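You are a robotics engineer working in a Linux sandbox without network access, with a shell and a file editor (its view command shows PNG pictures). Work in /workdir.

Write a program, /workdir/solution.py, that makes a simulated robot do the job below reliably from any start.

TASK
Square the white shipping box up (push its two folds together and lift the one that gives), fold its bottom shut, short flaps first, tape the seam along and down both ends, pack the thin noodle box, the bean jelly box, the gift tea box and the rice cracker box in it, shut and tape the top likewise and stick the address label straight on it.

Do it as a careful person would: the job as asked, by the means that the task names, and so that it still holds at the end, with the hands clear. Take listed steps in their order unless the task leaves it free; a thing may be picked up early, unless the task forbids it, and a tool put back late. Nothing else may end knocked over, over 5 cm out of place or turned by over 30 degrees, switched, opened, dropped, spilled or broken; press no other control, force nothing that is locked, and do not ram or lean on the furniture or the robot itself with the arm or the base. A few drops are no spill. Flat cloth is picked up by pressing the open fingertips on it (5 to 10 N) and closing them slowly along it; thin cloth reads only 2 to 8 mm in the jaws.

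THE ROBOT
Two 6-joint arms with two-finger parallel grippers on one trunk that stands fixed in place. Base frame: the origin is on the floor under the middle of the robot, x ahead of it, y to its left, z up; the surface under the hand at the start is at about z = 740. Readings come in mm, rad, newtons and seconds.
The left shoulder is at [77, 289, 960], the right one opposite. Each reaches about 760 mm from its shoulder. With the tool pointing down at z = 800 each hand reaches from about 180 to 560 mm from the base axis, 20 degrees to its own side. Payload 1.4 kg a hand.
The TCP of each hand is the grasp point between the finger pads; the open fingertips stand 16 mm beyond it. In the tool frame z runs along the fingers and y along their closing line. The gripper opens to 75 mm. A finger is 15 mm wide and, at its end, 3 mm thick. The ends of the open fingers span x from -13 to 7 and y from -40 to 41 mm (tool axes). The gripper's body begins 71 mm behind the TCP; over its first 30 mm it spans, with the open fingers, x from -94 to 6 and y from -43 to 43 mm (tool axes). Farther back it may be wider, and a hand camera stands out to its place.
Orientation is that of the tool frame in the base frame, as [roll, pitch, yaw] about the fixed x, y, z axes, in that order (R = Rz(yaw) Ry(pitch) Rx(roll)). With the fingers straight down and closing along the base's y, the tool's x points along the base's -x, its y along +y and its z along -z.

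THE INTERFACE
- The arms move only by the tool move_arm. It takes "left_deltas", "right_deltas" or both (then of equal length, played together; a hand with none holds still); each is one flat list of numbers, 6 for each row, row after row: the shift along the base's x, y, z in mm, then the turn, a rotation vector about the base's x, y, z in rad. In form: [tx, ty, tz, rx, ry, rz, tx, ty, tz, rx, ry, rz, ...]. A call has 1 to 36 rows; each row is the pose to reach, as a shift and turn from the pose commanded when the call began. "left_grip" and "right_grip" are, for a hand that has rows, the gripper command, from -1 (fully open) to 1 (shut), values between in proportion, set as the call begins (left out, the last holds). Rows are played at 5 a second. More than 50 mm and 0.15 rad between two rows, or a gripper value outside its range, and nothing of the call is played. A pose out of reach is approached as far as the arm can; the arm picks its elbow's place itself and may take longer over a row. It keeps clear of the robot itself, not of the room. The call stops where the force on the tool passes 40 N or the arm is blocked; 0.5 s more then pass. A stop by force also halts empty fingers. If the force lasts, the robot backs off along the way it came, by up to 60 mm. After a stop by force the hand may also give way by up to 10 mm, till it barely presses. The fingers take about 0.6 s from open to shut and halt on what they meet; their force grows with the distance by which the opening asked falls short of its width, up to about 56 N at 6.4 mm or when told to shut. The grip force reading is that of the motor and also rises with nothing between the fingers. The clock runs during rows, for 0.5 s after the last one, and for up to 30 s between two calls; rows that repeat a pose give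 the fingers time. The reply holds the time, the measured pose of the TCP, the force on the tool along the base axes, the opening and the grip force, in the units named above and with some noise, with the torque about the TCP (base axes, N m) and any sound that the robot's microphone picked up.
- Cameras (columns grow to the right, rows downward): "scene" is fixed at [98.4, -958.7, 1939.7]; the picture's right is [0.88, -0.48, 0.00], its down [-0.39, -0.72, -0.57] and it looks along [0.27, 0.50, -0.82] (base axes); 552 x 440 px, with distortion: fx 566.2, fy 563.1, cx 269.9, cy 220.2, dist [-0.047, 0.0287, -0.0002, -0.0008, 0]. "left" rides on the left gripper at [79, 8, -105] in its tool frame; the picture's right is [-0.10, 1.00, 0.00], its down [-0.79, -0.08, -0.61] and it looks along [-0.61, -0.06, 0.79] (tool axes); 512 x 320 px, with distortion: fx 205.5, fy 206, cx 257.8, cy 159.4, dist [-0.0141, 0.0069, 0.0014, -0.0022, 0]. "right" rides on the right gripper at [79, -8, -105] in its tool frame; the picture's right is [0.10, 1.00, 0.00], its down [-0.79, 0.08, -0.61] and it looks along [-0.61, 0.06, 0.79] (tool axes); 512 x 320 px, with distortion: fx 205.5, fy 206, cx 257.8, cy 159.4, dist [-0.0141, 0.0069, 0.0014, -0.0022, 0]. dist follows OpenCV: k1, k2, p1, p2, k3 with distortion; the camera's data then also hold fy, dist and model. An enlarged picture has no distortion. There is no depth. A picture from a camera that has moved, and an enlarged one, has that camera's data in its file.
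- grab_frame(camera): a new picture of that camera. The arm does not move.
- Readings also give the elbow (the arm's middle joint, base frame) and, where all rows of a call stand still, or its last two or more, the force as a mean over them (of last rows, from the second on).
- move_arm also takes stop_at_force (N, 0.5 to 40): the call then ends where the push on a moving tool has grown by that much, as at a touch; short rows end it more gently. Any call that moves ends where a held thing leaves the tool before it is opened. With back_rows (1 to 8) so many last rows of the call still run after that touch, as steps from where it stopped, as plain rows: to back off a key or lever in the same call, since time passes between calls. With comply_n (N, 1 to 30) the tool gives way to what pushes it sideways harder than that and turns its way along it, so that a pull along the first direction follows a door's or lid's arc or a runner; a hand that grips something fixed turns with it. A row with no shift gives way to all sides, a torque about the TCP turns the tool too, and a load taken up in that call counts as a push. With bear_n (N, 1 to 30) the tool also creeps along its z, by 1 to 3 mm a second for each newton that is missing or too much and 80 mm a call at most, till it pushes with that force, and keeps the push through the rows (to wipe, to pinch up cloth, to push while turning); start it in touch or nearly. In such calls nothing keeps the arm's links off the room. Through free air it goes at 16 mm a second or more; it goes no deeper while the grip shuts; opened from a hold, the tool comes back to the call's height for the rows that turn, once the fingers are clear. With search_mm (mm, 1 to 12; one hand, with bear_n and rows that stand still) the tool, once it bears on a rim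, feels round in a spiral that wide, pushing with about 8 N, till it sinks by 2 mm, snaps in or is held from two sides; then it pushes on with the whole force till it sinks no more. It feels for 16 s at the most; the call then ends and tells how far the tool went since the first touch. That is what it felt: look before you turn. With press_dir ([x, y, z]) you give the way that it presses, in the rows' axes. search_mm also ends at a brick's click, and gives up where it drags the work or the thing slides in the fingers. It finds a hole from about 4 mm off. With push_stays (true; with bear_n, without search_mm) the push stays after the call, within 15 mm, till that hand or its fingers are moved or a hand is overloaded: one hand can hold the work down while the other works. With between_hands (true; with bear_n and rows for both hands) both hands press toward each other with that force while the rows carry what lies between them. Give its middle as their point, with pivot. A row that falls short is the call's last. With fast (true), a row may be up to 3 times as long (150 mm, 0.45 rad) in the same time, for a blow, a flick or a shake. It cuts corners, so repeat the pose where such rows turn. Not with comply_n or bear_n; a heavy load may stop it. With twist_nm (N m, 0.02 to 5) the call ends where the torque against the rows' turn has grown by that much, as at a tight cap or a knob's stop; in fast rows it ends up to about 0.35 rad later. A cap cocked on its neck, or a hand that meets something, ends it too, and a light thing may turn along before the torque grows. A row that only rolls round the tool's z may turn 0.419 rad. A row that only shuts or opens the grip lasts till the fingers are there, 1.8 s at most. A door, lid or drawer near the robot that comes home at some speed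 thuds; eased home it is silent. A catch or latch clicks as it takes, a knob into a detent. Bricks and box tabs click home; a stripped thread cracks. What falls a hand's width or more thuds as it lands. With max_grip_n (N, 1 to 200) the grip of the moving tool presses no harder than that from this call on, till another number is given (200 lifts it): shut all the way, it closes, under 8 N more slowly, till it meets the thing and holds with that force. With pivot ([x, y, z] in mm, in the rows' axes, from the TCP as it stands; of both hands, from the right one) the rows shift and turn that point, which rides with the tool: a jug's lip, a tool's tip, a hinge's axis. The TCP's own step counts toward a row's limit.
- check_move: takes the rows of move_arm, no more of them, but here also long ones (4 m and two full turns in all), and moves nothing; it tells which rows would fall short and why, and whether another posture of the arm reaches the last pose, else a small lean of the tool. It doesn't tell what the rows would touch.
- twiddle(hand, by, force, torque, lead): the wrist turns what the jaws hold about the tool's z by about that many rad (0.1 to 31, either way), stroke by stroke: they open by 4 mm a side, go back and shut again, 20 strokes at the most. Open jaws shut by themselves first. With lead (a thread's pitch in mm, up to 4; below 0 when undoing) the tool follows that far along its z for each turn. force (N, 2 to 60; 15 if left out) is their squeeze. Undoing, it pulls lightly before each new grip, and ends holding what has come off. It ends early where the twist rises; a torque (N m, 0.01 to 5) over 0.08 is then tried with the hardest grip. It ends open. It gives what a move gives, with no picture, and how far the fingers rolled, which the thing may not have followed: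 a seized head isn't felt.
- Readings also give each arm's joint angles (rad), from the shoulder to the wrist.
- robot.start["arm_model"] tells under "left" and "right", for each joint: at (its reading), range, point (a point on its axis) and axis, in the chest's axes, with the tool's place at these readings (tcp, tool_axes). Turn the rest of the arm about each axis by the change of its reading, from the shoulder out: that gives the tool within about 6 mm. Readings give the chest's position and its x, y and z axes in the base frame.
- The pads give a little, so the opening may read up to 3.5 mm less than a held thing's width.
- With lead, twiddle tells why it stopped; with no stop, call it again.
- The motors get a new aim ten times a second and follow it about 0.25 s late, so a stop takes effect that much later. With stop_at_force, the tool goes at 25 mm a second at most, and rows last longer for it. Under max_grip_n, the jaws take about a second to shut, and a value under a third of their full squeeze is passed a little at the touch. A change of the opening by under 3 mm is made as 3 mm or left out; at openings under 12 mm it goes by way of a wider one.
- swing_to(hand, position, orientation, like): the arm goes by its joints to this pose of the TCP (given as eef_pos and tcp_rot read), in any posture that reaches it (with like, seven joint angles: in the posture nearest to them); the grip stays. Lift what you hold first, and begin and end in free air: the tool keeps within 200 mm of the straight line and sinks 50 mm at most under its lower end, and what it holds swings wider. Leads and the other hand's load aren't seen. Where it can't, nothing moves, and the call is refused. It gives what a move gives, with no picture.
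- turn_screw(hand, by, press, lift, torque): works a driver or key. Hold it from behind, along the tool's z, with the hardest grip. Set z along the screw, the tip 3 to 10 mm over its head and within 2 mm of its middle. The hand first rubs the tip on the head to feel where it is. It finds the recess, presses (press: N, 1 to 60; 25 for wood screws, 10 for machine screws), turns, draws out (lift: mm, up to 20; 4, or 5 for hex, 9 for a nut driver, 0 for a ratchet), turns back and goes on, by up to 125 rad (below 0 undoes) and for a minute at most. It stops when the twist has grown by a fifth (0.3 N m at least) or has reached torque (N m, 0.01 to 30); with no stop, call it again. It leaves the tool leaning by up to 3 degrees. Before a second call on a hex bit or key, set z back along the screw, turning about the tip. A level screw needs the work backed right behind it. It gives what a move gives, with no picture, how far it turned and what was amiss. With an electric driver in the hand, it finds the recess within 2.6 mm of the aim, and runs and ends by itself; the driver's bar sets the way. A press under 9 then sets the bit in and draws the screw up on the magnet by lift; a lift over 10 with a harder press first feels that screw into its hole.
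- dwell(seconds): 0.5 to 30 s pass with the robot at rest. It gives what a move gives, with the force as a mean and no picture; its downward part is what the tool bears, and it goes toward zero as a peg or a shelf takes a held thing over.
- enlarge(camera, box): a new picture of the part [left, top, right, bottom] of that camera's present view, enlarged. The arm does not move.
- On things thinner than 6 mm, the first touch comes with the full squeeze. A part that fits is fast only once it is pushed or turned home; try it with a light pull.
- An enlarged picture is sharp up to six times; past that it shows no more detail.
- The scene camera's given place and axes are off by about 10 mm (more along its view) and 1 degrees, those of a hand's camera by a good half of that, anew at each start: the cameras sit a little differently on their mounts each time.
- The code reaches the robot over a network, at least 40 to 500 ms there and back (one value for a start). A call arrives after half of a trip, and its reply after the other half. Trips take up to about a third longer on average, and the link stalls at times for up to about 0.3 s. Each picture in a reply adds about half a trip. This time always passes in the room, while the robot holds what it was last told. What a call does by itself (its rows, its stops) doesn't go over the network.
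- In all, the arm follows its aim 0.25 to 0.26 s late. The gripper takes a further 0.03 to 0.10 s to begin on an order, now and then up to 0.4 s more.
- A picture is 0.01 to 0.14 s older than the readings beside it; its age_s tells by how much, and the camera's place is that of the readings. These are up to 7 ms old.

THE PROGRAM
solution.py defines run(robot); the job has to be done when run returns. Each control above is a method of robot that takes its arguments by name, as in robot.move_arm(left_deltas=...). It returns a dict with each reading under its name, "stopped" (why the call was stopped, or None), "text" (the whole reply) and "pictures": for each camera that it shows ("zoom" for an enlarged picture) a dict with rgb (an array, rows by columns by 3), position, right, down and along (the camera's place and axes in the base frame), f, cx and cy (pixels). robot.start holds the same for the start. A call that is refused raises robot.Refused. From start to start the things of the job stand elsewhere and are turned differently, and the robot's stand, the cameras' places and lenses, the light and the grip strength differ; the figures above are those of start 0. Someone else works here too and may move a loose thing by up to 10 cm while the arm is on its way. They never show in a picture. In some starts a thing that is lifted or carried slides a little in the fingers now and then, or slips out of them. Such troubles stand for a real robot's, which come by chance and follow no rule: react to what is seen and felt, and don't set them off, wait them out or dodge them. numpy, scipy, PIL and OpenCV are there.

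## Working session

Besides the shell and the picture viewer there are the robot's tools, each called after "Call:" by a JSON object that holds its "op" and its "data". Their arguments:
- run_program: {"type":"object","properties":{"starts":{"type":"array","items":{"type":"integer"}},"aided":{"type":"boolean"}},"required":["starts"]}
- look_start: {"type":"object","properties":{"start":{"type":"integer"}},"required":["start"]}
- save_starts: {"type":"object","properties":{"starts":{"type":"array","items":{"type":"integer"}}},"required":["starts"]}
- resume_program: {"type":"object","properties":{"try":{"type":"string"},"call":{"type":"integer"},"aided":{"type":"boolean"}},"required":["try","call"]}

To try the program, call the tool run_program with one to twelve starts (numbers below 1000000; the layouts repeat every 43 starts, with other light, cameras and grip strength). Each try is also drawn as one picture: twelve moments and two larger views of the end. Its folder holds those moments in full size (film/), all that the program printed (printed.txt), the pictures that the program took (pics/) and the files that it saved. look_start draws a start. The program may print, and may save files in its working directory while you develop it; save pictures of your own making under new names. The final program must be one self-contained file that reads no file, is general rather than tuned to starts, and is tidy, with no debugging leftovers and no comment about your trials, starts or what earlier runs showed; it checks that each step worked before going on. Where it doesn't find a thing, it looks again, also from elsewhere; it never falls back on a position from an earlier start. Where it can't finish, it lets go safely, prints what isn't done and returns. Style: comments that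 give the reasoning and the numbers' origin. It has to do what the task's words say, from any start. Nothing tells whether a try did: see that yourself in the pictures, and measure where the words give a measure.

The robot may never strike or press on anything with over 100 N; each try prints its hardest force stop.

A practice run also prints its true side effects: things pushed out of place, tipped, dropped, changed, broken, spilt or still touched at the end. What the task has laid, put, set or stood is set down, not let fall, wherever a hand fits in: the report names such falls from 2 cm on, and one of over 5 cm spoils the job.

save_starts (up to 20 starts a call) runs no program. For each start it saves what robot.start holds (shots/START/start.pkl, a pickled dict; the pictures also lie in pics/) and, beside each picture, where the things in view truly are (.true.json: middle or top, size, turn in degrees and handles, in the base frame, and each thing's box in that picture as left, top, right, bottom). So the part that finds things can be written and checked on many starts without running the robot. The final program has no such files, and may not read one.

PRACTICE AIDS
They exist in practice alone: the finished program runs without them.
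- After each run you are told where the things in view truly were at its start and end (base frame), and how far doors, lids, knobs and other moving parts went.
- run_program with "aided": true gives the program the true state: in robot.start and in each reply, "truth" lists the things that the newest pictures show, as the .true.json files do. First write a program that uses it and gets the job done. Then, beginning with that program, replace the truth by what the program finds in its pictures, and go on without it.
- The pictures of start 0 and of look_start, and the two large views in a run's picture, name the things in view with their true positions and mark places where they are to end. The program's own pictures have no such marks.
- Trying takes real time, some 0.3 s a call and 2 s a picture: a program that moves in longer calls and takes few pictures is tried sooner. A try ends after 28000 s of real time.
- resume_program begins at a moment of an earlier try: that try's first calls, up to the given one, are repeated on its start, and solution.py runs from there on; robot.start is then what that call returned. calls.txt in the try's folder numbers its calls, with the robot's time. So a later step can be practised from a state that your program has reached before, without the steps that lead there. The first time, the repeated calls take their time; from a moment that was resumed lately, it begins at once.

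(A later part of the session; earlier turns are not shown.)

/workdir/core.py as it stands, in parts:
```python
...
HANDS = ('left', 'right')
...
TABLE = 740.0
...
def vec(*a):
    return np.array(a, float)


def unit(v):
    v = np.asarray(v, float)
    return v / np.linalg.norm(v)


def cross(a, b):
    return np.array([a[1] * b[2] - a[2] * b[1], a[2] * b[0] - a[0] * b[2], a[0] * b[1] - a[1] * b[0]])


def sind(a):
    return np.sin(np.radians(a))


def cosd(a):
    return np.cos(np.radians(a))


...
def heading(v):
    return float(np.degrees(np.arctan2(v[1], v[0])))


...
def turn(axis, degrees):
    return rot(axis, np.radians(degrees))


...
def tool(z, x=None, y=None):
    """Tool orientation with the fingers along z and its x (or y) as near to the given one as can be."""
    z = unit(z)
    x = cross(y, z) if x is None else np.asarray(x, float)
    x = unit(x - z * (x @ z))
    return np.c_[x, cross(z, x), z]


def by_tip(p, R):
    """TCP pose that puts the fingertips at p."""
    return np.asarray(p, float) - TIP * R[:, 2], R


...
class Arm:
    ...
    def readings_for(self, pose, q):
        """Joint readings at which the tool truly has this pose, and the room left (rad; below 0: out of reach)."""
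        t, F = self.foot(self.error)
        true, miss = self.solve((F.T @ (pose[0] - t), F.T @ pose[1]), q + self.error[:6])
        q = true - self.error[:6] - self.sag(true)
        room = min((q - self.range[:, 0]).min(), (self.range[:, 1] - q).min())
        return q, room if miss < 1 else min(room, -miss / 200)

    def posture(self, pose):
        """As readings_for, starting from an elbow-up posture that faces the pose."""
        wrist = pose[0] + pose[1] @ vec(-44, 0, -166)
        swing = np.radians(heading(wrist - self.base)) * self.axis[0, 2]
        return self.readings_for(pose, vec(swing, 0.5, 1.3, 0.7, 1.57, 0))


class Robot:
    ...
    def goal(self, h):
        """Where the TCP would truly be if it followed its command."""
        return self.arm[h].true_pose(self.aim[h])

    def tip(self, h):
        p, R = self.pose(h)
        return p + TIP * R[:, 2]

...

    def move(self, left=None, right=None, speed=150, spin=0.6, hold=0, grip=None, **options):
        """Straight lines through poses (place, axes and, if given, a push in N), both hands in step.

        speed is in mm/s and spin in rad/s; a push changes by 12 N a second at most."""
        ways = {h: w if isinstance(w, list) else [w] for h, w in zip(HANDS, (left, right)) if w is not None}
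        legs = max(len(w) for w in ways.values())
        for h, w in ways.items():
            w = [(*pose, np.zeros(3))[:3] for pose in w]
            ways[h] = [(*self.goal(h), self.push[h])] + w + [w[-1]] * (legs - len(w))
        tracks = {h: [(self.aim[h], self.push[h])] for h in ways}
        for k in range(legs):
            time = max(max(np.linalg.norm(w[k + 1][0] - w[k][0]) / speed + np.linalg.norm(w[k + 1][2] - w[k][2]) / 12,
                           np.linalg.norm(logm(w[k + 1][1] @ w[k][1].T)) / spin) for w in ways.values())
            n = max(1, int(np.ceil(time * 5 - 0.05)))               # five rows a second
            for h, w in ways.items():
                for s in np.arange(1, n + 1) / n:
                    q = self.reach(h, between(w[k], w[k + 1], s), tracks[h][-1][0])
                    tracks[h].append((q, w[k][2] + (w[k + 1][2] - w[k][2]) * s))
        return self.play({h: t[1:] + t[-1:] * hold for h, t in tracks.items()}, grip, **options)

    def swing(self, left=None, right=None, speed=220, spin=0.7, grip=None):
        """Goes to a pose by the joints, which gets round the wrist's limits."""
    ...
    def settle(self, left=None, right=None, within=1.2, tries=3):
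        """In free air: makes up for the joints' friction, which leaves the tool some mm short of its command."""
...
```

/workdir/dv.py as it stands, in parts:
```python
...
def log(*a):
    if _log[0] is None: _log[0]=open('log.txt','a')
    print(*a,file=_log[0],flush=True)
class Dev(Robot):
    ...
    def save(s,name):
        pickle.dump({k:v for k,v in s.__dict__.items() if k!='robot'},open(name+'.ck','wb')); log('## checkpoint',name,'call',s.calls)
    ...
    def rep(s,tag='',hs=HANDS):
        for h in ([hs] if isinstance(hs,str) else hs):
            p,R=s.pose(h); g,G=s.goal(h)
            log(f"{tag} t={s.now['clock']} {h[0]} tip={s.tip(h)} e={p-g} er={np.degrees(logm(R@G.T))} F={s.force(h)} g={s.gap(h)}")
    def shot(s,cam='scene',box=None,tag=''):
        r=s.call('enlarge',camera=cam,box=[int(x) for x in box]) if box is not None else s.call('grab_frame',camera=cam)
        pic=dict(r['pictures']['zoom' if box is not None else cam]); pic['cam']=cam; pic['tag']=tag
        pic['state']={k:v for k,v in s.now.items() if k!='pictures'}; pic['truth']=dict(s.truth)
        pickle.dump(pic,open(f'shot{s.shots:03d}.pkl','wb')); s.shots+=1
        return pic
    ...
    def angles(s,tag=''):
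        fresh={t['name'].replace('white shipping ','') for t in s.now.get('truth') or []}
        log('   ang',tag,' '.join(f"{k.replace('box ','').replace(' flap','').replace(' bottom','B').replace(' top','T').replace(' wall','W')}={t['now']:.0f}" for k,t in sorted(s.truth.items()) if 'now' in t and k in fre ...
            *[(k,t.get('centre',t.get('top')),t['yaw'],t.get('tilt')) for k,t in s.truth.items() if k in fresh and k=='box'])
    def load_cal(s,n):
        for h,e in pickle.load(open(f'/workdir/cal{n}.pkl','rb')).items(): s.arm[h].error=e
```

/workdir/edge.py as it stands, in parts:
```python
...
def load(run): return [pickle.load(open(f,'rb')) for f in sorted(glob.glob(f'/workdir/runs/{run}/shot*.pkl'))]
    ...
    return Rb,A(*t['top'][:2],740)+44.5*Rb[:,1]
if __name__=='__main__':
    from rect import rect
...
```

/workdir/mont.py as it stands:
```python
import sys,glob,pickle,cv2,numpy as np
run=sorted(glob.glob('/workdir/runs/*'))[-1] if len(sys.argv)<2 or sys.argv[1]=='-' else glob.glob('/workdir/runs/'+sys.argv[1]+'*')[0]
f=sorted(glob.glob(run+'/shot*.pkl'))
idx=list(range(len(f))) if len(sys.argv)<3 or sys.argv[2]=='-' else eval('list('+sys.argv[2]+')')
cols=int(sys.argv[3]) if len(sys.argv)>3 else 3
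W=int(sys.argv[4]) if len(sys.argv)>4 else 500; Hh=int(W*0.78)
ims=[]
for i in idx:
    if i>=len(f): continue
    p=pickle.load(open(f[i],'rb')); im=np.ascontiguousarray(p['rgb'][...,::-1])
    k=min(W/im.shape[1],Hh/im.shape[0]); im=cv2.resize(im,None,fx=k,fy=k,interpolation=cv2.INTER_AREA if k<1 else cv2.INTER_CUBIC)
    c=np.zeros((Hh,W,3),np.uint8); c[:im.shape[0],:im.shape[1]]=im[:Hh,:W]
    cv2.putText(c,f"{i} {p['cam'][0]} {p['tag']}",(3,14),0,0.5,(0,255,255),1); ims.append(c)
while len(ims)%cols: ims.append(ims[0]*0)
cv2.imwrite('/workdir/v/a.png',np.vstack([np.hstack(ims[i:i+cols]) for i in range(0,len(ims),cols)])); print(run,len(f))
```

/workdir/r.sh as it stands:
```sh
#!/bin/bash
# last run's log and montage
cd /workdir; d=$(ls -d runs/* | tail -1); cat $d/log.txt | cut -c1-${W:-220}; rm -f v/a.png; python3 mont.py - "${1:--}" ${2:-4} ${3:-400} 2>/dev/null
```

Call:
{"op": "resume_program", "data": {"try": "017_start0", "call": 30, "aided": true}}

```text
start 0: the program ran to its end; ended at 63 s after 22 calls; force stops 0; side effects: none; picture: runs/018_start0/film.png
truly, at the start (base frame, mm): white shipping box middle [407.0, -203.0, 742.0], turned -99.0 degrees; thin noodle box middle [559.0, 148.0, 754.0], turned -15.0 degrees; white shipping box inside top [363.0, -196.0, 828.0], turned -99.0 degrees; bean jelly box middle [393.0, -26.0, 755.0], turned -8.0 degrees; gift tea box middle [407.0, 55.0, 760.0], turned -1.0 degrees; rice cracker box middle [396.0, 154.0, 760.0], turned -90.0 degrees; address label middle [597.0, -10.0, 815.0], turned -67.0 degrees; white shipping box left bottom flap middle [324.0, -154.0, 749.0], turned to 0.0 degrees (shut 90.0, open 0.0); white shipping box front bottom flap middle [315.0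, -188.0, 742.0], turned to 0.0 degrees (shut 90.0, open 0.0); white shipping box left wall middle [413.0, -168.0, 749.0], turned to 2.0 degrees (shut 90.0, open 0.0); white shipping box back bottom flap middle [287.0, -355.0, 752.0], turned to 0.0 degrees (shut 90.0, open 0.0); white shipping box back wall middle [380.0, -371.0, 752.0], turned to 178.0 degrees (shut 90.0, open 0.0); white shipping box left top flap middle [502.0, -183.0, 749.0], turned to 0.0 degrees (shut 90.0, open 0.0); white shipping box front top flap middle [500.0, -218.0, 742.0], turned to 0.0 degrees (shut 90.0, open 0.0); white shipping box right bottom flap middle [285.0, -391.0, 745.0], turned to -0.0 degrees (shut 90.0, open 0.0); white shipping box right wall middle [374.0, -405.0, 745.0], turned to 2.0 degrees (shut 90.0, open 0.0)
truly, at the end (base frame, mm): white shipping box middle [409.0, -206.0, 742.0], turned -101.0 degrees; thin noodle box middle [559.0, 148.0, 754.0], turned -15.0 degrees; bean jelly box middle [393.0, -25.0, 755.0], turned -8.0 degrees; gift tea box middle [407.0, 55.0, 760.0], turned -1.0 degrees; rice cracker box middle [396.0, 154.0, 760.0], turned -90.0 degrees; address label middle [597.0, -9.0, 815.0], turned -67.0 degrees; white shipping box right wall middle [384.0, -339.0, 827.0], turned to 80.7 degrees (shut 90.0, open 0.0); white shipping box left wall middle [430.0, -100.0, 828.0], turned to 80.7 degrees (shut 90.0, open 0.0); white shipping box right top flap middle [472.0, -356.0, 827.0], turned to -0.1 degrees (shut 90.0, open 0.0); white shipping box right bottom flap middle [295.0, -322.0, 827.0], turned to -0.0 degrees (shut 90.0, open 0.0); white shipping box left bottom flap middle [342.0, -83.0, 828.0], turned to -0.1 degrees (shut 90.0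, open 0.0); white shipping box back wall middle [404.0, -233.0, 913.0], turned to 99.3 degrees (shut 90.0, open 0.0); white shipping box left top flap middle [518.0, -118.0, 828.0], turned to 1.3 degrees (shut 90.0, open 0.0); white shipping box back top flap middle [496.0, -250.0, 914.0], turned to -1.1 degrees (shut 90.0, open 0.0); white shipping box back bottom flap middle [312.0, -215.0, 913.0], turned to -0.1 degrees (shut 90.0, open 0.0); label feeder middle [621.0, 1.0, 777.0], turned -67.0 degrees
truly, parts that move: white shipping box left bottom flap turns from 90 (shut) to 0 (open) degrees: 0 at the start, -0.1 to 0 on the way, -0.1 at the end; white shipping box front bottom flap turns from 90 (shut) to 0 (open) degrees: 0 at the start, 0 to 0.6 on the way, 0.6 at the end; white shipping box left wall turns from 90 (shut) to 0 (open) degrees: 2 at the start, 2 to 135 on the way, 80.7 at the end; white shipping box back bottom flap turns from 90 (shut) to 0 (open) degrees: 0 at the start, -0.1 to 0 on the way, -0.1 at the end; white shipping box back wall turns from 90 (shut) to 0 (open) degrees: 178 at the start, 45 to 178 on the way, 99.3 at the end; white shipping box left top flap turns from 90 (shut) to 0 (open) degrees: 0 at the start, 0 to 4.8 on the way, 1.3 at the end; white shipping box front top flap turns from 90 (shut) to 0 (open) degrees: 0 at the start, 0 to 0 on the way, 0 at the end; white shipping box right bottom flap turns from 90 (shut) to 0 (open) degrees: -0 at the start, -0 to -0 on the way, -0 at the end
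```

```bash
/workdir/r.sh | sed 's/backB.*leftW/leftW/'
```

```text
top95 t=41.7 r tip=[ 390.6 -317.7  908.7] e=[0.8 2.9 6.4] er=[ 0.3 -0.5  1. ] F=[-0.2 -0.8  8.4] g=0.0
   ang  leftW=94 rightB=-0 rightT=-0 rightW=94 ('box', [408.0, -205.0, 742.0], -99.0, 0)
[]
top100 t=43.7 r tip=[ 393.2 -295.   897.4] e=[ 1.2 10.9 -3. ] er=[ 2.3 -0.7 -0.3] F=[-0.6 -0.5  5.1] g=0.0
   ang  leftW=103 rightB=-0 rightT=-0 rightW=103 ('box', [409.0, -200.0, 742.0], -99.0, 0)
[]
top110 t=45.9 r tip=[ 399.1 -264.7  880.9] e=[  2.8  13.2 -12.2] er=[ 3.7 -0.9 -0.9] F=[-2.5 -2.4  1.9] g=0.0
   ang  leftW=115 rightB=-0 rightT=-0 rightW=115 ('box', [410.0, -195.0, 742.0], -99.0, 0)
[]
top120 t=48.2 r tip=[ 400.2 -251.6  874. ] e=[-0.   0.8 -7.6] er=[ 1.4 -0.3 -1.1] F=[-3.1 -6.7  2.3] g=0.0
   ang  leftW=122 rightB=-0 rightT=-0 rightW=122 ('box', [410.0, -198.0, 745.0], -100.0, 1)
[]
top130 t=50.4 r tip=[ 403.8 -235.9  859.5] e=[ 0.  -7.1 -5.5] er=[ 0.1  0.5 -1.4] F=[-2.3 -8.   2.8] g=0.0
   ang  leftW=135 rightB=-0 rightT=-0 rightW=135 ('box', [409.0, -208.0, 751.0], -100.0, 5)
[]
## checkpoint over call 40
back120 t=52.9 r tip=[ 399.3 -251.7  875.3] e=[-0.5  3.2 -8.4] er=[ 0.5  0.3 -0.4] F=[2.2 0.1 0. ] g=0.0
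   ang  leftW=125 rightB=-0 rightT=-0 rightW=125 ('box', [409.0, -204.0, 746.0], -100.0, 2)
back110 t=54.9 r tip=[ 399.1 -273.1  885.2] e=[  3.2   7.6 -10.1] er=[ 1.4 -0.6 -0.5] F=[4.  2.9 0.2] g=0.0
   ang  leftW=116 rightB=-0 rightT=-0 rightW=116 ('box', [409.0, -206.0, 742.0], -101.0, 0)
back100 t=56.9 r tip=[ 394.6 -299.6  892.6] e=[ 3.1  8.9 -9.7] er=[ 1.7 -0.3 -0.4] F=[1.1 0.4 0.2] g=0.0
   ang  leftW=106 rightB=-0 rightT=-0 rightW=106 ('box', [409.0, -206.0, 742.0], -101.0, 0)
back90 t=59.0 r tip=[ 389.4 -328.6  895.8] e=[ 2.5  8.5 -8.3] er=[ 1.7 -0.3 -0.4] F=[ 1.2 -0.1  0. ] g=0.0
   ang  leftW=96 rightB=-0 rightT=-0 rightW=96 ('box', [409.0, -206.0, 742.0], -101.0, 0)
back80 t=61.0 r tip=[ 385.1 -354.7  891.9] e=[ 2.6 10.  -7.7] er=[ 2.1 -0.2 -0.5] F=[1.6 0.4 0.4] g=0.0
   ang  leftW=87 rightB=-0 rightT=-0 rightW=87 ('box', [409.0, -206.0, 742.0], -101.0, 0)
back70 t=63.0 r tip=[ 379.9 -379.9  884.6] e=[ 1.6 11.2 -5.6] er=[2.4 0.  0.1] F=[2.3 0.4 0.8] g=0.0
   ang  leftW=81 rightB=-0 rightT=-0 rightW=81 ('box', [409.0, -206.0, 742.0], -101.0, 0)
/workdir/runs/018_start0 11
```

```bash
cd /workdir
grep -n "def cartonframe" -A14 edge.py; cat > layouts.py <<'EOF'
import json,glob,numpy as np
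from core import *
def things(n):
    T={}
    for f in glob.glob(f'/workdir/shots/{n}/pics/*.true.json'):
        for t in json.load(open(f))['things']: T[t['name'].replace('white shipping ','')]=t
    return T
def frame(T):
    if 'box' in T: return vec(*T['box']['centre'][:2],740),T['box']['yaw']
    t=T['box front bottom flap']; a=-vec(*t['axis']); yaw=heading(a); v=cross(Z,unit(a)); return vec(*t['pivot'][:2],740)+50.5*v,yaw
def corners(c,size,yaw):
    R=turn(Z,yaw); return np.array([vec(*c[:2],740)+R@vec(a*size[0]/2,b*size[1]/2,0) for a,b in [(s,t) for s in (-1,1) for t in np.linspace(-1,1,9)]+[(t,s) for s in (-1,1) for t in np.linspace(-1,1,9)]])
if __name__=='__main__':
  for n in range(20):
    T=things(n)
    try: O,yaw=frame(T)
    except KeyError: print(n,'none',list(T)[:3]); continue
    R=turn(Z,yaw); s=f'{n:2d} O={O[:2].round()} yaw={yaw:.0f} A_r={np.linalg.norm((O-120*R[:,0])[:2]-[60,300]):.0f} '
    if 'address label' in T:
        l=T['address label']; T['feeder']=dict(centre=vec(*l['centre'])+turn(Z,l['yaw'])@vec(0,26,0),size=(120,118,75),yaw=l['yaw'])
    for k in ('feeder','thin noodle box','bean jelly box','gift tea box','rice cracker box'):
        if k not in T: s+=f' {k[:6]}=?'; continue
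        P=(corners(T[k]['centre'],T[k]['size'],T[k]['yaw'])-O)@R; m=abs(P[:,1])<145
        if m.any() and -120-P[m,0].max()<150: i=np.argmax(np.where(m,P[:,0],-1e9)); s+=f" {k[:6]}: gap {-120-P[i,0]:.0f} v={P[i,1]:.0f};"
    print(s)
EOF
python3 layouts.py
```

```text
53:def cartonframe(c):
54-    T=c['truth']; t=T['box inside']; Rb=Rz(t['yaw'])
55-    return Rb,A(*t['top'][:2],740)+44.5*Rb[:,1]
56-if __name__=='__main__':
57-    from rect import rect
58-    S=load('007_start1'); P,T,N,I=sample(flat_edges()); Rb,O=cartonframe(S[0]); c=S[1]
59-    (R,t),res,_,_=fitpose(c,O+P@Rb.T,T@Rb.T,N@Rb.T)
60-    print(t-c['position'],np.degrees(logR(R@camR(c).T)),[round(np.nanmedian(res[I==k]),2) for k in range(I.max()+1)])
61-    c2=dict(c,position=t,right=R[:,0],down=R[:,1],along=R[:,2])
62-    cv2.imwrite('v/a.png',rect(c2,O+A(0,0,13.5),Rb[:,0],Rb[:,1],(-140,310),(-155,155),2.6))
63-    for run in ('007_start0','007_start1','007_start7'):
64-        S=load(run); Rb,O=cartonframe(S[0]); out=[]; RES=[]
65-        for c in S:
66-            (R,t),res,obs,J=fitpose(c,O+P@Rb.T,T@Rb.T,N@Rb.T)
67-            out.append((R,t,res,obs)); RES.append(res)
 0 O=[ 407. -203.] yaw=-99 A_r=531  feeder: gap 70 v=137; bean j: gap 31 v=-106; gift t: gap 102 v=-86;
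 1 O=[440. -65.] yaw=-90 A_r=452  feeder: gap 35 v=102; gift t: gap 34 v=-15;
 2 O=[ 353. -236.] yaw=-79 A_r=498  bean j: gap 103 v=135;
 3 O=[ 363. -130.] yaw=-87 A_r=429  feeder: gap 42 v=138; bean j: gap 49 v=-107;
 4 O=[ 461. -236.] yaw=-78 A_r=563  gift t: gap 33 v=102; rice c: gap 54 v=-28;
 5 O=[ 431. -212.] yaw=-92 A_r=542  bean j: gap 42 v=38;
 6 O=[ 429. -125.] yaw=-85 A_r=471  feeder: gap 41 v=139; bean j: gap 46 v=96; gift t: gap 132 v=-44;
 7 O=[ 457. -307.] yaw=-68 A_r=608  bean j: gap 75 v=57;
 8 O=[ 447. -252.] yaw=-108 A_r=610  bean j: gap 47 v=-130; gift t: gap 111 v=-138;
 9 O=[ 408. -275.] yaw=-59 A_r=553  bean j: gap 52 v=139; gift t: gap 138 v=144;
10 O=[ 349. -160.] yaw=-60 A_r=423  bean j: gap 11 v=134; gift t: gap 140 v=42;
11 O=[ 307. -112.] yaw=-90 A_r=382  bean j: gap 18 v=56; gift t: gap 83 v=-26;
12 O=[ 405. -116.] yaw=-90 A_r=455  feeder: gap 24 v=73; bean j: gap 22 v=-129; gift t: gap 137 v=-37;
13 O=[ 394. -205.] yaw=-109 A_r=541  feeder: gap 88 v=49; bean j: gap 41 v=-122; gift t: gap 99 v=-136;
14 O=[ 472. -244.] yaw=-72 A_r=571  bean j: gap 72 v=87; gift t: gap 119 v=119;
15 O=[ 366. -122.] yaw=-72 A_r=409  bean j: gap 46 v=132;
16 O=[476. -47.] yaw=-89 A_r=472  feeder: gap 34 v=141; bean j: gap 46 v=94; gift t: gap 107 v=53;
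17 O=[ 440. -165.] yaw=-90 A_r=513  feeder: gap 35 v=102; bean j: gap 43 v=-119; gift t: gap 115 v=-21;
18 O=[419. -82.] yaw=-101 A_r=464  feeder: gap 36 v=81; bean j: gap 46 v=16;
19 O=[ 493. -170.] yaw=-84 A_r=547  feeder: gap 15 v=143; bean j: gap 45 v=49; gift t: gap 150 v=-144;
```

```bash
cd /workdir && cat > solution.py <<'EOF'
import sys; sys.path.insert(0,'/workdir')
from dv import *
def run(robot):
    b=Dev(robot); b.load_cal(0)
    first=True
    for name,kl,zl,kr,zr in (('V1',28,-2,10,3),('V2',28,-2,-35,9),('V3',28,3.5,-35,9),('V4',40,-2,10,3),('V5',28,-2,-35,12),('V6',28,3.5,10,3),('V7',28,-2,-35,6.5)):
        t=b.truth['box']; Rb=turn(Z,t['yaw']); u,v=Rb[:,0],Rb[:,1]; O=vec(*t['centre'][:2],740.7)
        RL=tool(sind(kl)*u-cosd(kl)*Z,-v); RR=tool(sind(kr)*u-cosd(kr)*Z,-v)
        if first: b.swing(left=by_tip(O-132*u+80*Z,RL),right=by_tip(O+305*u+80*Z,RR),grip={'left':1,'right':1}); first=False
        b.move(left=by_tip(O-131*u+15*Z,RL),right=by_tip(O+303*u+20*Z,RR))
        L,R=by_tip(O-128*u+max(zl,1.5)*Z,RL),by_tip(O+299*u+zr*Z,RR)
        b.move(left=L,right=R,speed=40); b.settle(left=L if zl>0 else None,right=R,within=0.8)
        def both(F,lift):
            d=cosd(lift)*u+sind(lift)*Z
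            return dict(left=(*by_tip(O-123*u+zl*Z,RL),F*u),right=(*by_tip(O-120*u+413*d+zr*Z,RR),-F*d))
        b.move(**both(3,0),speed=20); b.move(**both(8,0)); log(name,'tips',(b.tip('left')-O)@Rb,(b.tip('right')-O)@Rb)
        out=[]
        for F in (8,12,16,20,24):
            b.move(**both(F,7),speed=60,hold=2); b.shot('left'); a=b.truth['box left wall']['now']; out.append((F,a,b.truth['box']['tilt']))
            if a>6: break
        log(name,out,'tips',(b.tip('left')-O)@Rb,(b.tip('right')-O)@Rb)
        b.move(**both(4,7)); b.move(**both(3,0),speed=60); b.move(left=by_tip(O-131*u+2*Z,RL),right=by_tip(O+303*u+zr*Z,RR)); b.shot('left'); b.angles()
EOF
```

```text
(no output)
```

Call:
{"op": "run_program", "data": {"starts": [0], "aided": true}}

```text
start 0: the program ran to its end; ended at 172 s after 146 calls; force stops 0; side effects: gift carton left is still touched; picture: runs/019_start0/film.png
truly, at the start (base frame, mm): white shipping box middle [407.0, -203.0, 742.0], turned -99.0 degrees; thin noodle box middle [559.0, 148.0, 754.0], turned -15.0 degrees; white shipping box inside top [363.0, -196.0, 828.0], turned -99.0 degrees; bean jelly box middle [393.0, -26.0, 755.0], turned -8.0 degrees; gift tea box middle [407.0, 55.0, 760.0], turned -1.0 degrees; rice cracker box middle [396.0, 154.0, 760.0], turned -90.0 degrees; address label middle [597.0, -10.0, 815.0], turned -67.0 degrees; white shipping box left bottom flap middle [324.0, -154.0, 749.0], turned to 0.0 degrees (shut 90.0, open 0.0); white shipping box front bottom flap middle [315.0, -188.0, 742.0], turned to 0.0 degrees (shut 90.0, open 0.0); white shipping box left wall middle [413.0, -168.0, 749.0], turned to 2.0 degrees (shut 90.0, open 0.0); white shipping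 box back bottom flap middle [287.0, -355.0, 752.0], turned to 0.0 degrees (shut 90.0, open 0.0); white shipping box back wall middle [380.0, -371.0, 752.0], turned to 178.0 degrees (shut 90.0, open 0.0); white shipping box left top flap middle [502.0, -183.0, 749.0], turned to 0.0 degrees (shut 90.0, open 0.0); white shipping box front top flap middle [500.0, -218.0, 742.0], turned to 0.0 degrees (shut 90.0, open 0.0); white shipping box right bottom flap middle [285.0, -391.0, 745.0], turned to -0.0 degrees (shut 90.0, open 0.0); white shipping box right wall middle [374.0, -405.0, 745.0], turned to 2.0 degrees (shut 90.0, open 0.0)
truly, at the end (base frame, mm): thin noodle box middle [559.0, 148.0, 754.0], turned -15.0 degrees; white shipping box inside top [371.0, -93.0, 828.0], turned -99.0 degrees; bean jelly box middle [396.0, 45.0, 755.0], turned -6.0 degrees; gift tea box middle [410.0, 90.0, 760.0], turned -6.0 degrees; rice cracker box middle [399.0, 163.0, 760.0], turned -95.0 degrees; address label middle [594.0, -40.0, 815.0], turned -58.0 degrees; white shipping box left wall middle [421.0, -65.0, 749.0], turned to 2.0 degrees (shut 90.0, open 0.0); white shipping box left top flap middle [510.0, -79.0, 749.0], turned to -0.0 degrees (shut 90.0, open 0.0); white shipping box left bottom flap middle [332.0, -51.0, 749.0], turned to 0.1 degrees (shut 90.0, open 0.0); white shipping box right wall middle [384.0, -303.0, 745.0], turned to 2.0 degrees (shut 90.0, open 0.0); white shipping box front top flap middle [508.0, -114.0, 742.0], turned to 0.2 degrees (shut 90.0, open 0.0); white shipping box front bottom flap middle [323.0, -85.0, 742.0], turned to 0.0 degrees (shut 90.0, open 0.0); white shipping box right bottom flap middle [295.0, -289.0, 745.0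], turned to -0.1 degrees (shut 90.0, open 0.0); white shipping box back wall middle [389.0, -268.0, 752.0], turned to 178.0 degrees (shut 90.0, open 0.0); white shipping box back top flap middle [482.0, -282.0, 752.0], turned to 0.0 degrees (shut 90.0, open 0.0); white shipping box back bottom flap middle [296.0, -253.0, 752.0], turned to 0.1 degrees (shut 90.0, open 0.0)
truly, parts that move: white shipping box left bottom flap turns from 90 (shut) to 0 (open) degrees: 0 at the start, 0 to 0.1 on the way, 0.1 at the end; white shipping box front bottom flap turns from 90 (shut) to 0 (open) degrees: 0 at the start, 0 to 0 on the way, 0 at the end; white shipping box left wall turns from 90 (shut) to 0 (open) degrees: 2 at the start, 2 to 19.2 on the way, 2 at the end; white shipping box back bottom flap turns from 90 (shut) to 0 (open) degrees: 0 at the start, 0 to 0.1 on the way, 0.1 at the end; white shipping box back wall turns from 90 (shut) to 0 (open) degrees: 178 at the start, 160.8 to 178 on the way, 178 at the end; white shipping box left top flap turns from 90 (shut) to 0 (open) degrees: 0 at the start, -0.1 to 0 on the way, -0 at the end; white shipping box front top flap turns from 90 (shut) to 0 (open) degrees: 0 at the start, 0 to 0.4 on the way, 0.2 at the end; white shipping box right bottom flap turns from 90 (shut) to 0 (open) degrees: -0 at the start, -0.1 to -0 on the way, -0.1 at the end
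```

```bash
/workdir/r.sh | sed 's/backB.*leftW/leftW/'
```

```text
V1 tips [-119.7    1.     3.3] [290.   -1.1   1.2]
V1 [(8, 2.0, 7), (12, 2.0, 7), (16, 2.1, 7), (20, 2.1, 7), (24, 19.2, 0)] tips [-113.     0.2    4.5] [278.7  -0.9  49.3]
   ang  leftW=3 rightB=-0 rightT=-0 rightW=3 ('box', [407.0, -202.0, 742.0], -99.0, 0)
V2 tips [-86.2  -1.1  17.2] [260.8  -4.8  19.7]
V2 [(8, 3.3, 0), (12, 3.3, 0), (16, 3.3, 0), (20, 3.3, 0), (24, 3.3, 0)] tips [-13.3 -20.8  60.5] [198.4 -12.8  96.6]
   ang  backW=178 frontB=0 frontT=0 leftB=-0 leftT=-0 leftW=2 rightB=-0 rightT=-0 rightW=2
V3 tips [-85.3  -1.   21.7] [261.1  -5.8  21.4]
V3 [(8, 2.0, 0), (12, 2.0, 0), (16, 2.0, 0), (20, 2.0, 0), (24, 2.0, 0)] tips [-14.4 -21.7  59.4] [201.8 -16.8  95.9]
   ang  leftW=2 rightB=-0 rightT=-0 rightW=2
V4 tips [-93.3  -4.2  15.6] [268.5  -1.6   0.3]
V4 [(8, 3.0, 0), (12, 3.0, 0), (16, 3.0, 0), (20, 3.0, 0), (24, 3.0, 0)] tips [-34.1 -25.2  48.6] [190.8 -18.1  46.2]
   ang  backT=-0 backW=178 frontB=0 frontT=0 leftB=0 leftT=-0 leftW=2 rightB=-0 rightT=-0 rightW=2
V5 tips [-87.7  -1.9  14.6] [261.8  -7.5  24.7]
V5 [(8, 2.0, 0), (12, 2.0, 0), (16, 2.0, 0), (20, 2.0, 0), (24, 2.0, 0)] tips [-14.  -19.2  53.1] [203.3 -16.5  97.9]
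   ang  backW=178 frontB=0 frontT=0 leftB=0 leftT=-0 leftW=2 rightB=-0 rightT=-0 rightW=2
V6 tips [-89.5  -4.6  16.3] [269.1   0.2   0.4]
V6 [(8, 2.5, 0), (12, 2.5, 0), (16, 2.5, 0), (20, 2.5, 0), (24, 2.5, 0)] tips [-16.7 -19.2  53.7] [193.5 -13.1  48.3]
   ang  leftW=2 rightB=-0 rightT=-0 rightW=2
V7 tips [-86.7  -2.7  13.4] [274.3  -4.9  14. ]
V7 [(8, 2.1, 0), (12, 2.1, 0), (16, 2.1, 0), (20, 2.1, 0), (24, 2.1, 0)] tips [-20.4 -16.3  46.9] [209.4 -20.   91. ]
   ang  backT=0 backW=178 frontB=0 frontT=0 leftB=0 leftT=-0 leftW=2 rightB=-0 rightT=-0 rightW=2
/workdir/runs/019_start0 42
```

```bash
cd /workdir && cat > solution.py <<'EOF'
import sys; sys.path.insert(0,'/workdir')
from dv import *
def run(robot):
    b=Dev(robot); b.load_cal(0)
    first=True
    for name,kl,zl,kr,zr in (('V1',28,-2,10,2),('V2',28,-2,-30,6),('V3',20,-2,-20,8),('V4',28,-2,20,2),('V5',10,-2,10,2),('V6',28,-2,-30,9)):
        t=b.truth['box']; Rb=turn(Z,t['yaw']); u,v=Rb[:,0],Rb[:,1]; O=vec(*t['centre'][:2],740.7)
        RL=tool(sind(kl)*u-cosd(kl)*Z,-v); RR=tool(sind(kr)*u-cosd(kr)*Z,-v)
        if first: b.swing(left=by_tip(O-132*u+80*Z,RL),right=by_tip(O+305*u+80*Z,RR),grip={'left':1,'right':1}); first=False
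        b.move(left=by_tip(O-133*u+15*Z,RL),right=by_tip(O+305*u+20*Z,RR))
        L,R=(*by_tip(O-131*u+0*Z,RL),-2*Z),by_tip(O+302*u+zr*Z,RR)
        b.move(left=L,right=R,speed=40); b.settle(right=R,within=0.8); dz=b.goal('right')[0][2]-R[0][2]
        def both(F,lift,deep=0):
            d=cosd(lift)*u+sind(lift)*Z
            return dict(left=(*by_tip(O-(120-deep)*u,RL),F*u-2*Z),right=(*by_tip(O-120*u+(410-deep)*d+(zr+dz)*Z,RR),-F*d))
        b.move(**both(0,0,5),speed=20); log(name,'touch',(b.tip('left')-O)@Rb,(b.tip('right')-O)@Rb)
        b.move(**both(7,0,0)); log(name,'tips',(b.tip('left')-O)@Rb,(b.tip('right')-O)@Rb)
        out=[]
        if np.linalg.norm(b.tip('left')-b.tip('right'))>400:
          for F in (7,12,16,20,24):
            b.move(**both(F,7),speed=60,hold=2); b.shot('left'); a=b.truth['box left wall']['now']; out.append((F,a,b.truth['box']['tilt']))
            if a>6 or np.linalg.norm(b.tip('left')-b.tip('right'))<390: break
          log(name,out,'tips',(b.tip('left')-O)@Rb,(b.tip('right')-O)@Rb)
          b.move(**both(4,7)); b.move(**both(3,0),speed=60)
        b.move(**both(0,0,-10)); b.move(left=by_tip(O-135*u+40*Z,RL),right=by_tip(O+305*u+40*Z,RR)); b.shot(); b.angles()
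EOF
```

```text
(no output)
```

Call:
{"op": "run_program", "data": {"starts": [0], "aided": true}}

```text
start 0: the program crashed; ended at 90 s after 73 calls; force stops 0; side effects: none; picture: runs/020_start0/film.png
truly, at the start (base frame, mm): white shipping box middle [407.0, -203.0, 742.0], turned -99.0 degrees; thin noodle box middle [559.0, 148.0, 754.0], turned -15.0 degrees; white shipping box inside top [363.0, -196.0, 828.0], turned -99.0 degrees; bean jelly box middle [393.0, -26.0, 755.0], turned -8.0 degrees; gift tea box middle [407.0, 55.0, 760.0], turned -1.0 degrees; rice cracker box middle [396.0, 154.0, 760.0], turned -90.0 degrees; address label middle [597.0, -10.0, 815.0], turned -67.0 degrees; white shipping box left bottom flap middle [324.0, -154.0, 749.0], turned to 0.0 degrees (shut 90.0, open 0.0); white shipping box front bottom flap middle [315.0, -188.0, 742.0], turned to 0.0 degrees (shut 90.0, open 0.0); white shipping box left wall middle [413.0, -168.0, 749.0], turned to 2.0 degrees (shut 90.0, open 0.0); white shipping box back bottom flap middle [287.0, -355.0, 752.0], turned to 0.0 degrees (shut 90.0, open 0.0); white shipping box back wall middle [380.0, -371.0, 752.0], turned to 178.0 degrees (shut 90.0, open 0.0); white shipping box left top flap middle [502.0, -183.0, 749.0], turned to 0.0 degrees (shut 90.0, open 0.0); white shipping box front top flap middle [500.0, -218.0, 742.0], turned to 0.0 degrees (shut 90.0, open 0.0); white shipping box right bottom flap middle [285.0, -391.0, 745.0], turned to -0.0 degrees (shut 90.0, open 0.0); white shipping box right wall middle [374.0, -405.0, 745.0], turned to 2.0 degrees (shut 90.0, open 0.0)
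truly, at the end (base frame, mm): white shipping box middle [406.0, -223.0, 742.0], turned -100.0 degrees; thin noodle box middle [559.0, 148.0, 754.0], turned -15.0 degrees; white shipping box inside top [362.0, -215.0, 828.0], turned -100.0 degrees; bean jelly box middle [328.0, -35.0, 755.0], turned -7.0 degrees; gift tea box middle [407.0, 55.0, 760.0], turned -1.0 degrees; rice cracker box middle [396.0, 154.0, 760.0], turned -90.0 degrees; address label middle [597.0, -10.0, 815.0], turned -67.0 degrees; white shipping box right wall middle [371.0, -425.0, 745.0], turned to 2.0 degrees (shut 90.0, open 0.0); white shipping box back wall middle [377.0, -390.0, 752.0], turned to 178.0 degrees (shut 90.0, open 0.0); white shipping box right bottom flap middle [283.0, -409.0, 745.0], turned to 0.3 degrees (shut 90.0, open 0.0); white shipping box right top flap middle [460.0, -440.0, 745.0], turned to 0.0 degrees (shut 90.0, open 0.0); white shipping box left wall middle [412.0, -188.0, 749.0], turned to 2.0 degrees (shut 90.0, open 0.0); white shipping box back bottom flap middle [285.0, -374.0, 752.0], turned to 0.1 degrees (shut 90.0, open 0.0); white shipping box back top flap middle [470.0, -406.0, 752.0], turned to 0.1 degrees (shut 90.0, open 0.0); white shipping box left bottom flap middle [323.0, -173.0, 749.0], turned to -0.0 degrees (shut 90.0, open 0.0); white shipping box left top flap middle [500.0, -203.0, 749.0], turned to 0.0 degrees (shut 90.0, open 0.0)
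truly, parts that move: white shipping box left bottom flap turns from 90 (shut) to 0 (open) degrees: 0 at the start, 0 to 0 on the way, -0 at the end; white shipping box front bottom flap turns from 90 (shut) to 0 (open) degrees: 0 at the start, 0 to 0.1 on the way, 0.1 at the end; white shipping box left wall turns from 90 (shut) to 0 (open) degrees: 2 at the start, 2 to 19.3 on the way, 2 at the end; white shipping box back bottom flap turns from 90 (shut) to 0 (open) degrees: 0 at the start, 0 to 0.1 on the way, 0.1 at the end; white shipping box back wall turns from 90 (shut) to 0 (open) degrees: 178 at the start, 160.7 to 178 on the way, 178 at the end; white shipping box left top flap turns from 90 (shut) to 0 (open) degrees: 0 at the start, 0 to 0 on the way, 0 at the end; white shipping box front top flap turns from 90 (shut) to 0 (open) degrees: 0 at the start, 0 to 0 on the way, 0 at the end; white shipping box right bottom flap turns from 90 (shut) to 0 (open) degrees: -0 at the start, -0 to 0.3 on the way, 0.3 at the end
Traceback (most recent call last):
  File "solution.py", line 10, in run
    b.move(left=by_tip(O-133*u+15*Z,RL),right=by_tip(O+305*u+20*Z,RR))
    ~~~~~~^^^^^^^^^^^^^^^^^^^^^^^^^^^^^^^^^^^^^^^^^^^^^^^^^^^^^^^^^^^^
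  File "/workdir/core.py", line 274, in move
    q = self.reach(h, between(w[k], w[k + 1], s), tracks[h][-1][0])
  File "/workdir/core.py", line 255, in reach
    raise Trouble(f'the {h} hand cannot reach {np.round(pose[0])} ({room:.2f}, {np.round(q, 2).tolist()})')
core.Trouble: the left hand cannot reach [430. -89. 771.] (-0.09, [0.74, 1.35, 0.49, 1.18, 1.43, 0.53])
```

```bash
/workdir/r.sh | sed 's/backB.*leftW/leftW/'
```

```text
V1 touch [-127.8   -2.3   -0.7] [288.9   1.7   0.1]
V1 tips [-125.1   -2.2    0.5] [286.6  -0.3  -0.5]
V1 [(7, 2.0, 6), (12, 2.0, 6), (16, 2.0, 6), (20, 2.0, 6), (24, 2.0, 6)] tips [-119.9   -2.5    2. ] [277.   -1.9  46.1]
   ang  leftW=2 rightB=-0 rightT=-0 ('box', [407.0, -197.0, 742.0], -99.0, 0)
V2 touch [-126.1   -1.2    0. ] [287.5  -1.    1.3]
V2 tips [-120.2   -1.2    1.2] [285.7  -1.1   3.6]
V2 [(7, 2.0, 7), (12, 2.0, 7), (16, 2.0, 7), (20, 2.0, 7), (24, 2.0, 7)] tips [-114.6   -2.6    2.2] [277.8  -4.   50.6]
   ang  leftW=2 rightB=-0 ('box', [408.0, -196.0, 742.0], -99.0, 0)
V3 touch [-128.    -1.3   -1. ] [288.7  -1.2   6.7]
V3 tips [-120.7   -0.8    0.3] [286.3  -3.1   6.5]
V3 [(7, 2.0, 6), (12, 2.0, 7), (16, 2.0, 7), (20, 19.3, 0)] tips [-115.4   -0.6    1.2] [274.5  -5.   57. ]
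   ang  leftW=2 ('box', [408.0, -195.0, 742.0], -99.0, 0)
V4 touch [-127.3   -2.4   -0.3] [291.2   0.7   0.8]
V4 tips [-125.5   -2.8   -0.3] [288.8  -0.   -0.1]
V4 [(7, 11.7, 2)] tips [-125.3   -2.2    0.2] [284.   -1.9  45. ]
   ang  leftW=2 rightB=0 rightT=0 rightW=2 ('box', [406.0, -223.0, 742.0], -100.0, 0)
/workdir/runs/020_start0 19
```

```bash
cd /workdir
python3 - <<'EOF'
s=open('core.py').read()
s=s.replace('''    def move(self, left=None''','''    def room(self, h, poses):
        """The least room (rad) that the joints have along these poses."""
        q, least = self.arm[h].posture(poses[0])
        for pose in poses[1:]:
            if least < -0.3:
                break
            q, room = self.arm[h].readings_for(pose, q)
            least = min(least, room)
        return least

    def choose(self, h, way, options, enough=0.15):
        """The first of the options for which the poses way(*option) are well in reach, else the one nearest to it."""
        best = None
        for option in options:
            room = self.room(h, way(*option))
            if room >= enough:
                return option
            if best is None or room > best[0]:
                best = room, option
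        return best[1]

    def move(self, left=None''')
open('core.py','w').write(s)
EOF
cat > job.py <<'EOF'
from dv import *
LONG, WIDE, HIGH, FLAP, CARD = 240.0, 170.0, 101.0, 86.0, 3.5

def leaning(u, along, out):
    """Fingers down, their flat faces square to u, leaning toward u by `along` and away from the robot by `out` degrees."""
    v = cross(Z, u)
    return turn(v, -along) @ turn(u, out) @ tool(-Z, -v)

class Job(Dev):
    def flat(self):
        t=self.truth['box']; return vec(*t['centre'][:2],TABLE), turn(Z,t['yaw'])[:,0]
    def walls(self):
        """centre, u, shear from the truth"""
        self.shot(); T=self.truth; fresh={t['name'].replace('white shipping ','') for t in self.now['truth']}
        if not {'box left wall','box right wall'}<=fresh: log('   stale walls',fresh)
        a,c=vec(*T['box left wall']['centre']),vec(*T['box right wall']['centre']); self.angles()
        log('   walls',(a+c)/2,round(heading(c-a),1),T['box left wall']['now'],T['box left wall']['axis'])
        return (a+c)/2, unit((c-a)*[1,1,0]), T['box left wall']['now']

    def square(self):
        O, u = self.flat()
        v = cross(Z, u)
        O = O - 5 * v

        def stop(along, out, shift=0.0, up=0.0, push=0.0):
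            return (*by_tip(O + (shift - LONG / 2 - 2) * u + up * Z, leaning(u, along, out)), push * u - (2 * Z if up <= 0 else 0))

        def fold(angle, out, shift=0.0, off=0.0, push=0.0):
            lean = np.interp(angle, [2, 35, 90, 120], [20, 27, 32, 40])
            steep = np.interp(angle, [2, 70, 90, 120], [0, 30, 55, 62])
            R = leaning(u, lean, out)
            corner = O + (shift + LONG / 2 + 169 * cosd(angle)) * u + (3 + 169 * sind(angle)) * Z
            deep = np.interp(angle, [2, 20], [-8, -2])
            return (corner + (4 + off) * (cosd(lean) * u + sind(lean) * Z) + deep * R[:, 2], R,
                    -push * (cosd(steep) * u + sind(steep) * Z))

        first = self.choose('left', lambda a, o: [stop(a, o, -10, 60), stop(a, o, 15)], [(20, 15), (28, 15), (28, 25), (36, 15), (36, 25)])
        shift, *last = self.choose('left', lambda s, a, o: [stop(a, o, s)],
                                   [(s, a, o) for s in (125, 100, 75, 50, 25) for a, o in ((32, 15), (38, 15), (38, 28))], 0.1)
        out, = self.choose('right', lambda o: [fold(2, o, 0, 10), fold(50, o, shift / 3), fold(90, o, shift), fold(140, o, shift)], [(0,), (10,), (20,), (30,)])
        log('first',first,'shift',shift,last,'out',out)
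        above = lambda pose, h: (pose[0] + h * Z, pose[1])
        start = fold(2, out, 12)
        self.swing(left=stop(*first, -9, 90), right=above(start, 90), grip={'left': 1, 'right': 1})
        self.move(left=stop(*first, -9, 20), right=above(start, 20))
        self.move(left=stop(*first, -9), right=start, speed=40); self.rep('down')
        self.move(left=stop(*first, 6), right=fold(2, out, -6), speed=25); self.rep('touch')
        self.move(left=stop(*first, push=8), right=fold(2, out, push=8))
        for push in (8, 14, 20, 25):
            way = [fold(a, out, push=push) for a in ((12, 24, 35) if push == 8 else (35,))]
            self.move(left=stop(*first, push=push), right=way, speed=60, hold=2)
            span = np.linalg.norm(self.pose('right')[0] - self.tip('left')); log('span',push,span,np.linalg.norm(way[-1][0]-(O-122*u)))
            self.shot(); self.angles()
            if span < 406:
                break
        angles = (35, 50, 65, 80, 90)
        part = [(a - 35) / 55 for a in angles]
        self.move(left=[stop(*(np.array(first) + (np.array(last) - first) * k), shift * k, push=5) for k in part],
                  right=[fold(a, out, shift * k, push=5) for a, k in zip(angles, part)], speed=70)
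        self.move(left=stop(*last, shift, push=1), right=fold(94, out, shift, push=8)); self.rep('90')
        self.move(left=[stop(*last, shift - 15, 3), stop(*last, shift - 45, 90), stop(*last, -110, 170)]); self.walls(); self.save('sq90')
        top = 136
        self.move(right=[fold(a, out, shift, push=np.interp(a, [100, 125], [7, 4])) for a in np.linspace(100, top, 5)], speed=60, hold=2); self.rep('top','right'); self.walls()
        self.move(right=[fold(a, out, shift, off=(top - a) / 2.5) for a in np.linspace(top - 10, 70, 6)], speed=80)
        self.walls()

    def tumble(self, c, u, pinch, high, low, to):
        """pinch: (v, z) on the end walls; high/low: heights of the pinch; to: where the pinch ends."""
        v = cross(Z, u)
        mid = c * [1, 1, 0] + pinch[0] * v + (TABLE + pinch[1]) * Z
        end = to * [1, 1, 0] + (TABLE + low) * Z
        side = {'left': -1, 'right': 1}

        def at(h, p, along, out, off=0.0, push=0.0):
            return (*by_tip(p + side[h] * (LONG / 2 + 2 + off) * u, leaning(u, -side[h] * along, out)), -side[h] * push * u)

        lean = {h: self.choose(h, lambda a, o: [at(h, mid + 100 * Z, a, o, 25), at(h, mid, a, o), at(h, end + 15 * Z, a, o, 25)],
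                               [(a, o) for o in (0, 15, 30) for a in (38, 48)]) for h in HANDS}
        log('lean',lean)
        both = lambda *args, **kw: {h: [at(h, p, *lean[h], **kw) for p in args] for h in HANDS}
        self.swing(**{h: w[0] for h, w in both(mid + 170 * Z, off=35).items()})
        self.move(**both(mid, off=15))
        self.move(**both(mid, off=-6), speed=30); self.rep('touch')
        self.move(**both(mid, push=4)); self.rep('pinch')
        top = end + (high - low) * Z
        self.move(**both(mid + (top - mid) * 0.5, push=4), speed=70); self.walls()
        self.move(**both(top, push=4), speed=60, hold=3); self.rep('top'); self.walls()
        self.move(**both(end, push=4), speed=30); self.walls()
        self.move(**both(end, off=0)); self.move(**both(end, off=30), speed=60); self.walls()
EOF
cat > solution.py <<'EOF'
import sys; sys.path.insert(0,'/workdir')
from job import *
def run(robot):
    b=Job(robot); b.load_cal(0); O,u0=b.flat()
    b.square(); b.move(right=(b.goal('right')[0]+60*Z+30*u0,b.goal('right')[1])); c,u,a=b.walls(); b.save('square')
    b.tumble(c,u,(-33,35),183,168,O+40*u-50*cross(Z,u)); b.save('up')
EOF
```

```text
(no output)
```

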